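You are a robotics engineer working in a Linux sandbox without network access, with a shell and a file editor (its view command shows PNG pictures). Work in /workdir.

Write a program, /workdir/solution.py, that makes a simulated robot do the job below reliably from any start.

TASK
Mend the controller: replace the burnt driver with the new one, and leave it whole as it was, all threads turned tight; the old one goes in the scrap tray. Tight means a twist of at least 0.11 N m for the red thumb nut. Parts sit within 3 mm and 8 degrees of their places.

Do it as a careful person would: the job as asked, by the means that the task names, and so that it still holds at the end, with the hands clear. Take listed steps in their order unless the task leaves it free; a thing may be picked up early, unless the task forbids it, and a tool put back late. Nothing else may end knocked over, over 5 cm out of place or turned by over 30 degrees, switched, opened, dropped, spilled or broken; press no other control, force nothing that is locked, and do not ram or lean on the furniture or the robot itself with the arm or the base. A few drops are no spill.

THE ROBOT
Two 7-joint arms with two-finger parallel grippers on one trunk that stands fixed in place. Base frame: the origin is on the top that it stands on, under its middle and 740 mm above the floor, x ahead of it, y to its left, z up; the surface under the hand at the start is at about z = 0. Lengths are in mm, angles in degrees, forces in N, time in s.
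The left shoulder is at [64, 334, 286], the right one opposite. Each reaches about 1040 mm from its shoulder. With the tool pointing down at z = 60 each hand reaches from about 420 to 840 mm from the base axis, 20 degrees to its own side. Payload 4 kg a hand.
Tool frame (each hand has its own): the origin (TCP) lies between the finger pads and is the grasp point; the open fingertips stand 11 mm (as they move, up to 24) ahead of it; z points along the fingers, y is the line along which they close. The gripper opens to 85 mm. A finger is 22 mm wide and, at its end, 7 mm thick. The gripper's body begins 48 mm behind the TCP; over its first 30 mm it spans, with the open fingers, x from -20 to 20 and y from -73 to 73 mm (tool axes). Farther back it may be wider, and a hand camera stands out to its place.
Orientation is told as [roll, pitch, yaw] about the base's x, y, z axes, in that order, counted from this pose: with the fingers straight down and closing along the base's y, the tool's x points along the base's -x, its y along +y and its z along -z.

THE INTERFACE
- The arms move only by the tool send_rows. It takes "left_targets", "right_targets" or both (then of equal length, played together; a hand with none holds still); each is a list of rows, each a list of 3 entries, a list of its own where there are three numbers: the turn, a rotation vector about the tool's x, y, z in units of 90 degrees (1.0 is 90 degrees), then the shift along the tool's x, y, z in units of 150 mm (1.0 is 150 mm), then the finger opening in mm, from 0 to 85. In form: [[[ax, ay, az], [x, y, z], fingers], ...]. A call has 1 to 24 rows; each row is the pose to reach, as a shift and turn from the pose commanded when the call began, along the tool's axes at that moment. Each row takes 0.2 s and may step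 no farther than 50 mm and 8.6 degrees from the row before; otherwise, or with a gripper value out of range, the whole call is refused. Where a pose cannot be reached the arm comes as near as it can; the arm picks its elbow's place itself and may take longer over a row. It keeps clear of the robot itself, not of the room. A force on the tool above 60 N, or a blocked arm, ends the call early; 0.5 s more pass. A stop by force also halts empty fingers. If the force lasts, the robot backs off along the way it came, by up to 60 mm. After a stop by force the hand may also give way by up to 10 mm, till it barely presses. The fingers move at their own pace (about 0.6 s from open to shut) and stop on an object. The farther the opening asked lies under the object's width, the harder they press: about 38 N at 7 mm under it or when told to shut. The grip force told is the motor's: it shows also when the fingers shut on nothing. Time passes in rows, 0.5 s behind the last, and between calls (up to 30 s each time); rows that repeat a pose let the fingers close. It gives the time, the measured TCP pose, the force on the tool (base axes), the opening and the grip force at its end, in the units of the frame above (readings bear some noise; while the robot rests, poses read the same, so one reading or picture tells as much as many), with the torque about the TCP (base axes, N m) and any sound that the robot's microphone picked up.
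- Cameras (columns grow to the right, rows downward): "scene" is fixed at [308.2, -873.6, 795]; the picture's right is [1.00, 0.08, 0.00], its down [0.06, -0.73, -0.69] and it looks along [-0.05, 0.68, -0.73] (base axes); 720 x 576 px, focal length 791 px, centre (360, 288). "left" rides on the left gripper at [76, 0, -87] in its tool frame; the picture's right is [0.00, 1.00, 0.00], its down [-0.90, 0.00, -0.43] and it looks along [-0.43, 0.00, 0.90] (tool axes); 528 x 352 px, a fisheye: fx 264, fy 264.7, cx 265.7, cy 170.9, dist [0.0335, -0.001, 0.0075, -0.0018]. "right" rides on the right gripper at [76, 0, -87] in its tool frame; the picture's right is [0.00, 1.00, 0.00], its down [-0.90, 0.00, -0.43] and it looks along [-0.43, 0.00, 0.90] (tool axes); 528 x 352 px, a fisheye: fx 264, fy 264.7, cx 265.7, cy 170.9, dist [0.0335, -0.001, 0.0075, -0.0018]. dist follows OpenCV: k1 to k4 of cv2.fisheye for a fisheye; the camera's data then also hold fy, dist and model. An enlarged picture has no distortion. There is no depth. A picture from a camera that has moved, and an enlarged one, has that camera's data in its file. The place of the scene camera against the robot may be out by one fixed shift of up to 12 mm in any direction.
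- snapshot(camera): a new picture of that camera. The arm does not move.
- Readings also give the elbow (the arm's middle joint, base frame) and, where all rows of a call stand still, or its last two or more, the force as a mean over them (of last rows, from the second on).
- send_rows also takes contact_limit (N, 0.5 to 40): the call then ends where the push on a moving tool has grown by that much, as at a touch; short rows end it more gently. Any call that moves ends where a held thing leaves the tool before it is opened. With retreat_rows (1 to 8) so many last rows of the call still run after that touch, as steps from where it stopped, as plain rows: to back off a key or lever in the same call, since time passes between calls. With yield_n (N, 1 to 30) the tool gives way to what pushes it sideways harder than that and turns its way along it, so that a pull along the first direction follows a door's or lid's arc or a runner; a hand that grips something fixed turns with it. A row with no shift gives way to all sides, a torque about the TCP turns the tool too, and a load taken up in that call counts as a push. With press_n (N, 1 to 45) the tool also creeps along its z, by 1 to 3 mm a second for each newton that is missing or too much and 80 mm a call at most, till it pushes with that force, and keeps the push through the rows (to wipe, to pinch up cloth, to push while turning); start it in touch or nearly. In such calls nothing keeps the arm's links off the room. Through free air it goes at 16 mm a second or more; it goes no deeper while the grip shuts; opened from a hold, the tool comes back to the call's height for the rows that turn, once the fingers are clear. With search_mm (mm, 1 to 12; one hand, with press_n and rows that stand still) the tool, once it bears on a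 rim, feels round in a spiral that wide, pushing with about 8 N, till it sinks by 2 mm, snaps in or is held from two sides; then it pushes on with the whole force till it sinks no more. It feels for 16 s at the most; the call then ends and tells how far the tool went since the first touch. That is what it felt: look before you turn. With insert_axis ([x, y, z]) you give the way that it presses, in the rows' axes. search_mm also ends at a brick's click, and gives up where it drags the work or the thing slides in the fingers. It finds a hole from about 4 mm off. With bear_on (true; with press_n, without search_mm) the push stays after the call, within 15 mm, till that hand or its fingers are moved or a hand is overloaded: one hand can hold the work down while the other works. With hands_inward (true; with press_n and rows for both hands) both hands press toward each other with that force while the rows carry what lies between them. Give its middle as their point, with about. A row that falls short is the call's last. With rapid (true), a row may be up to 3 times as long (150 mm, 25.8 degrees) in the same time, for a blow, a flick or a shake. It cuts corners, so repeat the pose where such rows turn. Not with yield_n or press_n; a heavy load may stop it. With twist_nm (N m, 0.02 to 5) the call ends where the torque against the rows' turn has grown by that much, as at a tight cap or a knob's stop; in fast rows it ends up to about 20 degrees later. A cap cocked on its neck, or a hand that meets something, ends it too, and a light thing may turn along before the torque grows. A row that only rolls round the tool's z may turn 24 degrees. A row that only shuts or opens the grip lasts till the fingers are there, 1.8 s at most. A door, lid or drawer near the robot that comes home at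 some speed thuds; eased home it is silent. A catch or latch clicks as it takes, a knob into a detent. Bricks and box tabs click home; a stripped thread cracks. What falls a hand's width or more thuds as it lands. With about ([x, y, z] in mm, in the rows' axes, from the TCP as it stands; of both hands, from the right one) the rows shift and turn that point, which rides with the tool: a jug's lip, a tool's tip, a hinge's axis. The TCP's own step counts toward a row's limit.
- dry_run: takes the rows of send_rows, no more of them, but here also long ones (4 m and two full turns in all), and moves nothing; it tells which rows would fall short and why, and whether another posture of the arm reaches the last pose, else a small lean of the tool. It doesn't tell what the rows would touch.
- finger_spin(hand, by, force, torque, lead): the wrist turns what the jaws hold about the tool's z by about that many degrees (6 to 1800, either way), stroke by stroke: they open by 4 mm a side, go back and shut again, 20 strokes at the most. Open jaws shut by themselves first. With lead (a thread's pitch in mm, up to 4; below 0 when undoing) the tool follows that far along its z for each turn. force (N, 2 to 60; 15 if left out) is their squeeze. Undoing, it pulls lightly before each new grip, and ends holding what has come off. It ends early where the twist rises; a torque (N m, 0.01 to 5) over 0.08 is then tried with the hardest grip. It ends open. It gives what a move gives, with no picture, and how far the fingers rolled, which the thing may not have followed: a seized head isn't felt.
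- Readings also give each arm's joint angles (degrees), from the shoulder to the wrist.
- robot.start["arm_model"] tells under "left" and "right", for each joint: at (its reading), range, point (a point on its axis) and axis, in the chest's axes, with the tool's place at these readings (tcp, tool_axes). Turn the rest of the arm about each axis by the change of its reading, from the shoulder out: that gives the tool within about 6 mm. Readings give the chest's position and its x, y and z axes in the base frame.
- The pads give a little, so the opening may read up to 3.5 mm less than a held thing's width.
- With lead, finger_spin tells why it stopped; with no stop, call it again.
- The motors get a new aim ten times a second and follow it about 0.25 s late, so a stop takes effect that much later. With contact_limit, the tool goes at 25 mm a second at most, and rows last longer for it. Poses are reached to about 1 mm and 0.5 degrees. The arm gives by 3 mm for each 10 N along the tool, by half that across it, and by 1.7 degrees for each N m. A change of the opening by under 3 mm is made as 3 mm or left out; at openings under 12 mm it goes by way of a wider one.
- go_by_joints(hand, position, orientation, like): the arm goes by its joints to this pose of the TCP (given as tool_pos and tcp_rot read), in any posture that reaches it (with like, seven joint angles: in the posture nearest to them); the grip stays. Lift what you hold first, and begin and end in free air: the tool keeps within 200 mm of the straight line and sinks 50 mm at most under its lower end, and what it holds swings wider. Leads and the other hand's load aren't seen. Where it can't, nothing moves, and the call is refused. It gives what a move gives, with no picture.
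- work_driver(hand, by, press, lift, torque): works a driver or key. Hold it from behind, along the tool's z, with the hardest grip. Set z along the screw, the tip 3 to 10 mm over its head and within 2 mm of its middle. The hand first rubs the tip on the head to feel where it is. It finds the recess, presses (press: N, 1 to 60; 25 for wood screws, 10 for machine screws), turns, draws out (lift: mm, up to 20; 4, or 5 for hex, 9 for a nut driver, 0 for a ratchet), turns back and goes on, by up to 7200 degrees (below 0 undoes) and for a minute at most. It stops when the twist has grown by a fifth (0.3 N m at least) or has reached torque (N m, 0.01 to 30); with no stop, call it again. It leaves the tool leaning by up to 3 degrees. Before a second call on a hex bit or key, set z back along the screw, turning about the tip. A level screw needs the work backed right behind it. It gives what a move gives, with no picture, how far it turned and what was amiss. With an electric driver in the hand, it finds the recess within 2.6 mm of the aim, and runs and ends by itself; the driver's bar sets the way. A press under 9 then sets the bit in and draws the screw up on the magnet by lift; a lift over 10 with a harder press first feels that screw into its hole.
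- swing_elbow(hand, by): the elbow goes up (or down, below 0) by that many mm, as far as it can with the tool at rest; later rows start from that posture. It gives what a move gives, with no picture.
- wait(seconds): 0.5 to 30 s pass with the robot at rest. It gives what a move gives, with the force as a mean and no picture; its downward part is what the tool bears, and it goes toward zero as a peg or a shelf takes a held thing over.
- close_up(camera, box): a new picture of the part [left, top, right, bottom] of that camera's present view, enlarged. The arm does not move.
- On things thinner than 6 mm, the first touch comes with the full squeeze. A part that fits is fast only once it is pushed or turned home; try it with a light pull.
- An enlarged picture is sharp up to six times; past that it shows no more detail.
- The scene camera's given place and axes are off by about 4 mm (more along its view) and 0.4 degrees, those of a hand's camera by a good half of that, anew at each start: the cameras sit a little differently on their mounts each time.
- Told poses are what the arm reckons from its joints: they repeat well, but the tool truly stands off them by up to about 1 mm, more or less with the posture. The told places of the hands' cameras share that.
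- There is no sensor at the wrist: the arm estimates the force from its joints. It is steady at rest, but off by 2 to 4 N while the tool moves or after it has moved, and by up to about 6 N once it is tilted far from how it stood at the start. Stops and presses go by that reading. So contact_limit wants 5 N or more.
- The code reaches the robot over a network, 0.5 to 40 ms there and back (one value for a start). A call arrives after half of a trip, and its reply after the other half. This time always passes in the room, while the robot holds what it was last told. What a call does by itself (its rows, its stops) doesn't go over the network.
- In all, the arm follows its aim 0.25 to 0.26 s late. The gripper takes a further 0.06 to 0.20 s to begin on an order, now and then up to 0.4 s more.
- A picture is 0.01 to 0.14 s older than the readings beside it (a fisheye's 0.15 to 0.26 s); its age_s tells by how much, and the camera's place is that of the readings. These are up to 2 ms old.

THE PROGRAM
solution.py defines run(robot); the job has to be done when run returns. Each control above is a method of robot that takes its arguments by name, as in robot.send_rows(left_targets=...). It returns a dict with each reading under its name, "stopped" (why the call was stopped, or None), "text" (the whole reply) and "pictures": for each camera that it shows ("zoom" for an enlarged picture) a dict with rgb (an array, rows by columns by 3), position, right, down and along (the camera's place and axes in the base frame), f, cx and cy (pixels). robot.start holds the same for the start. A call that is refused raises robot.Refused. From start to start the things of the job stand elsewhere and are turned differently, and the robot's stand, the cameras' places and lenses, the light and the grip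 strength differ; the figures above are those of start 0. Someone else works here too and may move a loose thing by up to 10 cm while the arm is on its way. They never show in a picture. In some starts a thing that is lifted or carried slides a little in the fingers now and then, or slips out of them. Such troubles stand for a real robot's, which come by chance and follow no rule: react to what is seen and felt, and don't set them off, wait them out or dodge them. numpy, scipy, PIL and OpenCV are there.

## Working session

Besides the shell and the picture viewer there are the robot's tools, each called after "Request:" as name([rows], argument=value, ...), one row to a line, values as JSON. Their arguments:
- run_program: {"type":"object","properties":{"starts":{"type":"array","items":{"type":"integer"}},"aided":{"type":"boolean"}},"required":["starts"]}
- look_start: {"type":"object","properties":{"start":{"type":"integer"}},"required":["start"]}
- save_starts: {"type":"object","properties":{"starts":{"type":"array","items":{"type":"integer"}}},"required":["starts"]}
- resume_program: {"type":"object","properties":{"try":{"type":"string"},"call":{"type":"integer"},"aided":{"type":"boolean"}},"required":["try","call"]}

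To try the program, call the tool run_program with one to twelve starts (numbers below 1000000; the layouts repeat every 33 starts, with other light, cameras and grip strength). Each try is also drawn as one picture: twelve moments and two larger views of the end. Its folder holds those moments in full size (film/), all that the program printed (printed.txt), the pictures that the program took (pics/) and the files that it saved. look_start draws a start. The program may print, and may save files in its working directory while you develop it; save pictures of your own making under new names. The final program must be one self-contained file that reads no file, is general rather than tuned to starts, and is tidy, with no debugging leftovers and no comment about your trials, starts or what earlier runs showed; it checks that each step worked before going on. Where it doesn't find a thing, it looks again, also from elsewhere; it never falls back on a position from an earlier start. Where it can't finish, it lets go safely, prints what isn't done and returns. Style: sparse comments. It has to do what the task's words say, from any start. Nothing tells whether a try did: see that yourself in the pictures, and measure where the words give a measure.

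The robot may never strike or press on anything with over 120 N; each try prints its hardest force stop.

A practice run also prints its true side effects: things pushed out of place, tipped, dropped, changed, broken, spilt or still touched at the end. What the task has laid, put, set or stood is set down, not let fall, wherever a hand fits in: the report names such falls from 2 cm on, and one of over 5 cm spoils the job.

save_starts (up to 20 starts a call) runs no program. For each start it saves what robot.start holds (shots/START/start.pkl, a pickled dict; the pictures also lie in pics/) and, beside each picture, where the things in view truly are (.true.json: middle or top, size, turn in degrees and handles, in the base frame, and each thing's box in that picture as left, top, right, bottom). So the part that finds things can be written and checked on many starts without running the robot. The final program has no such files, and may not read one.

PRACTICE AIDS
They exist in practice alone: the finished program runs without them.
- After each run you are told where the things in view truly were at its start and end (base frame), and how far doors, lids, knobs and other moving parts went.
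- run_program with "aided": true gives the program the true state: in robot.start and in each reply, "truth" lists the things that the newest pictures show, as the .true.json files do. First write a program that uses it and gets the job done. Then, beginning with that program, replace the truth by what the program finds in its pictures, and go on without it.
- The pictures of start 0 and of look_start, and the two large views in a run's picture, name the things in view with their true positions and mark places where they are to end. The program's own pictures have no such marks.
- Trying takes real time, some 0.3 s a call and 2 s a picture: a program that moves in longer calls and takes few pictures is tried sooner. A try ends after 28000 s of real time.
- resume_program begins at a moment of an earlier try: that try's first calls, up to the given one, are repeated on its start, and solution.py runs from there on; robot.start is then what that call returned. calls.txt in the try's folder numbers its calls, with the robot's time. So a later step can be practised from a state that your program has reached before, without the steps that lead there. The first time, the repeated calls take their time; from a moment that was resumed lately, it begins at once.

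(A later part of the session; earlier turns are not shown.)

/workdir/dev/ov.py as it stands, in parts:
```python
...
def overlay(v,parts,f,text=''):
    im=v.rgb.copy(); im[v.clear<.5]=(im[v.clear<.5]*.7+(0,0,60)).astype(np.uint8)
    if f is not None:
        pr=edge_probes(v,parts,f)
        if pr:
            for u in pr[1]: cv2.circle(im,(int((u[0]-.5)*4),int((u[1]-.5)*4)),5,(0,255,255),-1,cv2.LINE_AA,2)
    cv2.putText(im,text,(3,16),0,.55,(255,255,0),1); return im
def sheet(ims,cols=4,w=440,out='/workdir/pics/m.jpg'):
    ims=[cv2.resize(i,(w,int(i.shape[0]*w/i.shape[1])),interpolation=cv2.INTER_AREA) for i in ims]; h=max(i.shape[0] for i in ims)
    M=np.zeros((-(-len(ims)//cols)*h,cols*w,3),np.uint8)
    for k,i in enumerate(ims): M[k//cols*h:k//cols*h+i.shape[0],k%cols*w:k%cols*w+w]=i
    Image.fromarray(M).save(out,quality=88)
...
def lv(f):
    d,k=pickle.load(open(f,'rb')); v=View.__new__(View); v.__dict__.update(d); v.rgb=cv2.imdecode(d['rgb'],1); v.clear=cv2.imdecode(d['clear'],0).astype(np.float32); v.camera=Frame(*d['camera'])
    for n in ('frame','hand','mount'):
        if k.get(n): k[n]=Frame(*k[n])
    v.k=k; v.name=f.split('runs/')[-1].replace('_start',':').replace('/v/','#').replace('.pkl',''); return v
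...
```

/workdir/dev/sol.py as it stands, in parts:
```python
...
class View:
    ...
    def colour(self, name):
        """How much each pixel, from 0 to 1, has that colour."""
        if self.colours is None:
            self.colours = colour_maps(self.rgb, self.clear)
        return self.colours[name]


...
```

View /workdir/runs/029_start44/film.png

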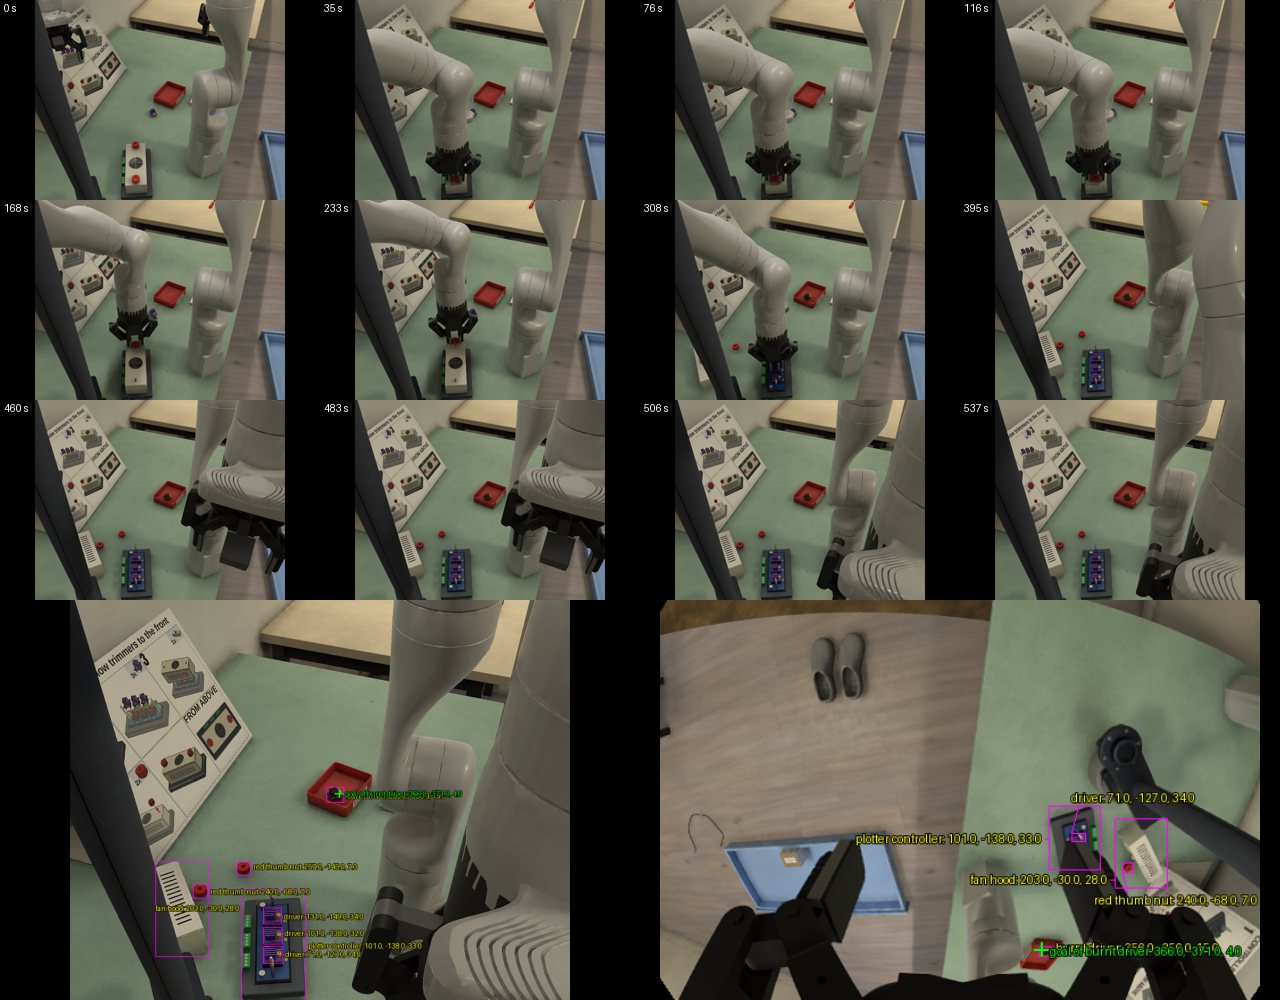

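```bash
cd /workdir && sed -n 219,240p runs/029_start44/log.txt | cut -c1-330; grep -l "slipped out" runs/0{21,23,24,27,29}_*/log.txt; grep -h -B2 "slipped out" runs/0{21,23,24,27,29}_*/log.txt | grep -v TRUE | cut -c1-260
```

```text
===== put the hood back
   grip hood left 0.0 0.0 22.0 180.0 0.0 True
#146 t312.8 travel/follow l11  p 204.7 36.7 77.2 r 0.1 -0.2 180.0 F 1.4 -0.2 -0.2 Tz 0.05 o78.4 g0.1 q 82 27 25 128 -23 30 -40  
#147 tNone measure/picture close_up left TRUE C 101 -138 33 y-20 t0 | H 204 35 20 y0 t0 | D 71 -127 34 y-20 t0 | D 131 -149 34 y-20 t0 | D 101 -138 32 y-20 t0 | N 257 -145 7 y149 t0 | N 240 -54 7 y120 t0 | B 356 -356 15 y0 t0 | L 521 -66 133 y-43 t0 | T 366 -371 14 y-54 t0
   match HOOD_PATTERN 204.0 37.5 0.0 y-1.0 t0.0 0.88
   MEASURE hood True 203.4 35.0 0.0 y-0.1 t0.0 share 0.96
#148 t313.9 go_down_to/descend l1  p 202.9 35.1 68.9 r 0.0 -0.2 179.9 F 1.1 0.6 -0.1 Tz 0.12 o78.4 g0.1 q 82 28 24 128 -24 28 -39  
#149 t316.0 go_down_to/descend l7 {'contact_limit': 9} p 203.2 34.6 42.1 r 0.1 -0.2 179.9 F 1.1 -0.5 0.3 Tz 0.09 o78.4 g0.0 q 78 32 20 129 -28 23 -36  
#150 t317.1 grasp/fingers l1  p 203.2 34.5 42.1 r 0.1 -0.2 179.9 F 1.2 0.4 1.8 Tz 0.04 o55.9 g26.4 q 78 32 20 129 -28 23 -36  
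#151 tNone measure_held/picture close_up left TRUE C 101 -138 33 y-20 t0 | H 204 34 20 y0 t0 | D 71 -127 34 y-20 t0 | D 131 -149 34 y-20 t0 | D 101 -138 32 y-20 t0 | N 257 -145 7 y149 t0 | N 240 -54 7 y120 t0 | B 356 -356 15 y0 t0 | L 521 -66 133 y-43 t0 | T 366 -371 14 y-54 t0
   HELD hood True -0.5 0.0 21.8 -179.9 0.0 share 0.92 err 0.1 -0.9 0.2 tt0
#152 t318.8 travel/follow l11  p 195.7 22.4 129.8 r 0.0 0.1 171.6 F 2.2 0.5 0.8 Tz -0.08 o49.1 g0.0 q 88 20 28 122 -14 40 -42 STOP stopped in row 5 (left hand): the held thing left the tool; the commanded pose is now the measured one 
PRINT put the hood back: the hood slipped out
#153 tNone hand_view/picture snapshot left TRUE C 101 -138 33 y-20 t0 | H 203 -30 28 y2 t90 | D 71 -127 34 y-20 t0 | D 131 -149 34 y-20 t0 | D 101 -138 32 y-20 t0 | N 257 -145 7 y149 t0 | N 240 -68 7 y121 t0 | B 356 -356 15 y0 t0 | L 521 -66 133 y-43 t0 | T 366 -371 14 y-54 t0
#154 tNone locate/scene_view snapshot scene TRUE C 101 -138 33 y-20 t0 | H 203 -30 28 y2 t90 | D 71 -127 34 y-20 t0 | D 131 -149 34 y-20 t0 | D 101 -138 32 y-20 t0 | N 257 -145 7 y149 t0 | N 240 -68 7 y121 t0 | B 356 -356 15 y0 t0 | L 521 -66 133 y-43 t0 | T 366 -371 14 y-54 t0
   match HOOD_PATTERN 455.3 -108.2 0.0 y-43.5 t0.0 0.31
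#155 t321.1 travel/follow l6  p 179.0 4.1 193.9 r 0.1 0.0 129.3 F 0.9 0.2 1.7 Tz -0.02 o49.1 g0.1 q 84 14 18 115 -5 53 -13  
#156 t322.8 travel/follow l6  p 160.5 -12.8 256.5 r -0.1 0.1 86.8 F 1.2 -0.2 0.3 Tz -0.13 o49.1 g0.1 q 81 10 9 106 -2 65 22  
#157 tNone hand_view/picture snapshot left TRUE C 101 -138 33 y-20 t0 | H 203 -30 28 y2 t90 | D 71 -127 34 y-20 t0 | D 131 -149 34 y-20 t0 | D 101 -138 32 y-20 t0 | N 257 -145 7 y149 t0 | N 240 -68 7 y121 t0 | B 356 -356 15 y0 t0 | L 521 -66 133 y-43 t0
   match HOOD_PATTERN 367.8 -39.2 0.0 y-42.5 t0.0 0.42
#158 t324.6 travel/follow l4  p 226.9 -12.8 275.7 r 0.1 0.2 61.2 F 1.2 -0.6 -0.1 Tz 0.13 o49.1 g0.2 q 73 12 12 99 -3 69 58  
#159 tNone hand_view/picture snapshot left TRUE C 101 -138 33 y-20 t0 | H 203 -30 28 y2 t90 | D 71 -127 34 y-20 t0 | D 131 -149 34 y-20 t0 | D 101 -138 32 y-20 t0 | N 257 -145 7 y149 t0 | N 240 -68 7 y121 t0 | B 356 -356 15 y0 t0 | L 521 -66 133 y-43 t0
runs/024_start25/log.txt
runs/027_start1/log.txt
runs/027_start13/log.txt
runs/027_start15/log.txt
runs/029_start44/log.txt
   HELD hood True -0.3 0.0 21.9 -180.4 0.3 share 0.95 err 0.4 0.0 0.1 tt0
#160 t338.1 travel/follow r9  p 321.3 64.5 130.4 r 0.0 -0.1 -124.7 F -2.1 2.4 0.7 Tz -0.05 o50.0 g0.0 q 73 34 25 97 -18 53 15 STOP stopped in row 8 (right hand): the held thing left the tool; the commanded pose is now the measured one heard: thud
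PRINT put the hood back: the hood slipped out
--
#109 t270.2 travel/follow l8  p 222.5 -54.9 57.0 r 0.0 0.1 -140.2 F -0.9 0.9 1.3 Tz 0.03 o15.9 g0.1 q 98 42 46 112 -44 44 -66 STOP stopped in row 8 (left hand): the held thing left the tool; the commanded pose is now the measured one heard: thud
PRINT take off the second thumb nut: the thumb nut slipped out
--
#135 t311.8 travel/follow r18  p 168.2 125.4 129.8 r 0.3 1.2 30.3 F 0.4 -0.3 -0.8 Tz -0.08 o49.7 g0.1 q 66 34 -15 96 10 52 126 STOP stopped in row 6 (right hand): the held thing left the tool; the commanded pose is now the measured one 
PRINT take off the hood: the hood slipped out
--
   HELD hood True 1.6 -0.0 21.5 -180.1 0.4 share 0.87 err 0.4 0.3 0.5 tt0
#194 t408.9 travel/follow l13  p 139.2 -144.4 130.5 r -0.2 0.1 103.3 F 0.9 0.7 -1.5 Tz -0.11 o50.5 g0.1 q 72 35 -12 94 9 52 -12 STOP stopped in row 4 (left hand): the held thing left the tool; the commanded pose is now the measured one 
PRINT put the hood back: the hood slipped out
--
   HELD hood True -0.5 0.0 21.8 -179.9 0.0 share 0.92 err 0.1 -0.9 0.2 tt0
#152 t318.8 travel/follow l11  p 195.7 22.4 129.8 r 0.0 0.1 171.6 F 2.2 0.5 0.8 Tz -0.08 o49.1 g0.0 q 88 20 28 122 -14 40 -42 STOP stopped in row 5 (left hand): the held thing left the tool; the commanded pose is now the measured one 
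PRINT put the hood back: the hood slipped out
```

```bash
cd /workdir && cat dev/ov.py dev/drops.py dev/ed.py; ls runs/029_start44/v | tail -60 | tr '\n' ' '
```

```text
import sys,pickle; sys.path.insert(0,'/workdir/dev')
from sol import *
from PIL import Image
np.set_printoptions(precision=2,suppress=True,linewidth=200)
def overlay(v,parts,f,text=''):
    im=v.rgb.copy(); im[v.clear<.5]=(im[v.clear<.5]*.7+(0,0,60)).astype(np.uint8)
    if f is not None:
        pr=edge_probes(v,parts,f)
        if pr:
            for u in pr[1]: cv2.circle(im,(int((u[0]-.5)*4),int((u[1]-.5)*4)),5,(0,255,255),-1,cv2.LINE_AA,2)
    cv2.putText(im,text,(3,16),0,.55,(255,255,0),1); return im
def sheet(ims,cols=4,w=440,out='/workdir/pics/m.jpg'):
    ims=[cv2.resize(i,(w,int(i.shape[0]*w/i.shape[1])),interpolation=cv2.INTER_AREA) for i in ims]; h=max(i.shape[0] for i in ims)
    M=np.zeros((-(-len(ims)//cols)*h,cols*w,3),np.uint8)
    for k,i in enumerate(ims): M[k//cols*h:k//cols*h+i.shape[0],k%cols*w:k%cols*w+w]=i
    Image.fromarray(M).save(out,quality=88)
def bundle(data,pf,x0,sig,fr,reaches=(2,1.2,.8,.6,.5,.4,.4),names=None):
    """data: list of (view,frame[,extra]); pf(x,frame,view,*extra)->parts with fixed topology"""
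    x=np.array(x0,float); sig=np.array(sig,float); F=[d[1] for d in data]; fr=np.array(fr,float); mv=np.zeros((len(F),6)); n=len(x)
    for reach in reaches:
        rows=[];rhs=[]
        for i,d in enumerate(data):
            v=d[0]; f=F[i]; parts=pf(x,f,v,*d[2:]); sc=v.scale(f.p); local,pix,nor,idx=edge_probes(v,parts,f)
            dparts=[pf(x+.01*e,f,v,*d[2:]) for e in np.eye(n)]
            for k in set(idx):
                o=idx==k; off,seen=edge_offsets(v,parts[k][1],pix[o],nor[o],max(reach*sc,2)); g=seen&np.isfinite(off)
                if not g.any(): continue
                L=local[o][g]; w=f(L); u=pix[o][g]; nn=nor[o][g]
                S=np.stack([((v.project(w+.01*e)-u)*nn).sum(1)*100 for e in np.eye(3)],1)
                P=parts[k][0]; ri=cv2.convexHull(v.project(f(P)).astype(np.float32),returnPoints=False)[:,0]; rj=np.roll(ri,-1)
                A=P[ri];B=P[rj]; t=np.clip(((L[:,None]-A)*(B-A)).sum(-1)/(((B-A)**2).sum(-1)+1e-9),0,1); e=length(A+t[...,None]*(B-A)-L[:,None]).argmin(1); t=t[np.arange(len(L)),e][:,None]
                J=np.zeros((len(L),n+6*len(F)))
                for m in range(n):
                    D=(dparts[m][k][0]-P)*100; J[:,m]=(((D[ri[e]]*(1-t)+D[rj[e]]*t)@f.R.T)*S).sum(1)*sig[m]
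                J[:,n+6*i:n+6*i+6]=np.hstack([S,np.radians(np.cross(w-f.p,S))])*fr
                rows.append(J/sc); rhs.append(off[g]/sc)
        J=np.vstack(rows); r=np.concatenate(rhs); st=np.zeros(J.shape[1]); prior=np.r_[(x-x0)/np.maximum(sig,1e-9),mv.ravel()]
        for wd in (1,.6,.4,.3):
            W=1/(1+((r-J@st)/(wd*reach))**2)**2/.25**2; st=np.linalg.solve((J.T*W)@J+np.eye(len(st)),(J.T*W)@r-prior)
        x+=st[:n]*sig; s=st[n:].reshape(-1,6); mv+=s
        F=[Frame(f.p+(c*fr)[:3],spin((c*fr)[3:])@f.R) for f,c in zip(F,s)]
    res=np.abs(r-J@st); sd=np.sqrt(np.diag(np.linalg.inv((J.T*W)@J+np.eye(len(st)))))[:n]*sig
    print(' '.join(f'{a}={b:.2f}({c:.2f})' for a,b,c in zip(names.split(),x,sd)),'| med res %.3f p80 %.3f'%(np.median(res),np.percentile(res,80)))
    return x,F
import glob
def lv(f):
    d,k=pickle.load(open(f,'rb')); v=View.__new__(View); v.__dict__.update(d); v.rgb=cv2.imdecode(d['rgb'],1); v.clear=cv2.imdecode(d['clear'],0).astype(np.float32); v.camera=Frame(*d['camera'])
    for n in ('frame','hand','mount'):
        if k.get(n): k[n]=Frame(*k[n])
    v.k=k; v.name=f.split('runs/')[-1].replace('_start',':').replace('/v/','#').replace('.pkl',''); return v
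def parts_of(v,f=None):
    k=v.k['kind'].replace('held',''); f=f or v.k['frame']; eye=f.inverse()(v.camera.p)
    if k.startswith('controller'):
        c=Controller(); c.filled=v.k['filled']; c.pattern=OPEN_PATTERN if 'open' in k else HOODED_PATTERN; return c.parts(eye)
    return {'thumb':Nut(0),'hood':Hood(),'new':Driver('','purple'),'burnt':Driver('','dark'),'scrap':Tray()}[k].parts(eye)
def show(f):
    v=lv(f)
    return overlay(v,parts_of(v),v.k['frame'],v.name) if v.k.get('frame') else overlay(v,None,None,v.name)
if __name__=='__main__':
    fs=[f for a in sys.argv[3:] for f in sorted(glob.glob('/workdir/runs/%s_start%s/v/*%s*.pkl'%tuple(a.split(':'))))]
    sheet([show(f) for f in fs],int(sys.argv[1]),int(sys.argv[2]))
def state(f):
    import io,zlib,sol
    class U(pickle.Unpickler):
        def persistent_load(p,n): return getattr(sol,n)
    return U(io.BytesIO(zlib.decompress(pickle.load(open(f,'rb'))))).load()
def _steps(s):
    rng = np.random.default_rng(int(abs(s.arms[0].frame.p[0]) * 10)); thing = s.nuts[0] if rng.random() < NUT_SHARE else s.spare
    def drop():
        arm = s.fetch(thing, None)
        arm.rise(rng.uniform(35, 70)); arm.line(arm.frame @ Frame((0, 0, 0), spin((0, rng.uniform(-25, 25), 0))))
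        arm.fingers(45); arm.send([arm.frame] * 3); arm.line(arm.frame_at(np.r_[arm.stance[:4], 0]))
        try: s.check_hold(arm)
        except Trouble: pass
    return [('survey', s.survey)] + [('off', lambda: s.unscrew(thing))] * (thing is not s.spare) + [('drop', drop)] * 5 + [('end', lambda: 0)]
Job.steps = _steps
NUT_SHARE = 0.5
def sub(f,a,b,n=1):
    f='/workdir/'+f; s=open(f).read(); assert a in s,(f,a); open(f,'w').write(s.replace(a,b,n))
def between(f,a,b,new):
    f='/workdir/'+f; s=open(f).read(); i=s.index(a); j=s.index(b,i+1) if b else len(s); open(f,'w').write(s[:i]+new+s[j:])
0145_controlleropen.pkl 0147_hood.pkl 0151_heldhood.pkl 0153_wide.pkl 0154_scene.pkl 0157_wide.pkl 0159_wide.pkl 0161_wide.pkl 0163_wide.pkl 0165_wide.pkl 0167_wide.pkl 0170_cal.pkl 0172_wide.pkl 0177_wide.pkl 0178_wide.pkl 0179_scene.pkl 0181_wide.pkl 0183_wide.pkl 0185_wide.pkl 0187_wide.pkl 0189_wide.pkl 0191_wide.pkl 0193_wide.pkl 0207_wide.pkl 0208_scene.pkl 0213_wide.pkl 0214_scene.pkl 0218_wide.pkl 0219_scene.pkl 0222_wide.pkl 0227_wide.pkl 0228_scene.pkl 0234_wide.pkl 0235_scene.pkl 0239_wide.pkl 0240_scene.pkl 0243_wide.pkl 0245_wide.pkl 0251_wide.pkl 0252_scene.pkl 0254_wide.pkl 0256_wide.pkl 0258_wide.pkl 0263_wide.pkl 0264_scene.pkl 0269_wide.pkl 0270_scene.pkl 0275_wide.pkl 0276_scene.pkl 0281_wide.pkl 0282_scene.pkl 0288_wide.pkl 0289_scene.pkl 0294_wide.pkl 0295_scene.pkl 0302_wide.pkl 0303_scene.pkl 0308_wide.pkl 0309_scene.pkl 0311_wide.pkl 
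```

```bash
cd /workdir/dev && cat > t26.py <<'E'
from ov import *
ims=[]
for n in ('0153_wide','0157_wide','0154_scene'):
    v=lv(f'/workdir/runs/029_start44/v/{n}.pkl'); ims+= [overlay(v,None,None,n), cv2.cvtColor((v.colour('pale')*v.clear*255).astype(np.uint8),cv2.COLOR_GRAY2RGB)]
sheet(ims,2,560)
E
python3 t26.py
```

```text
(no output)
```

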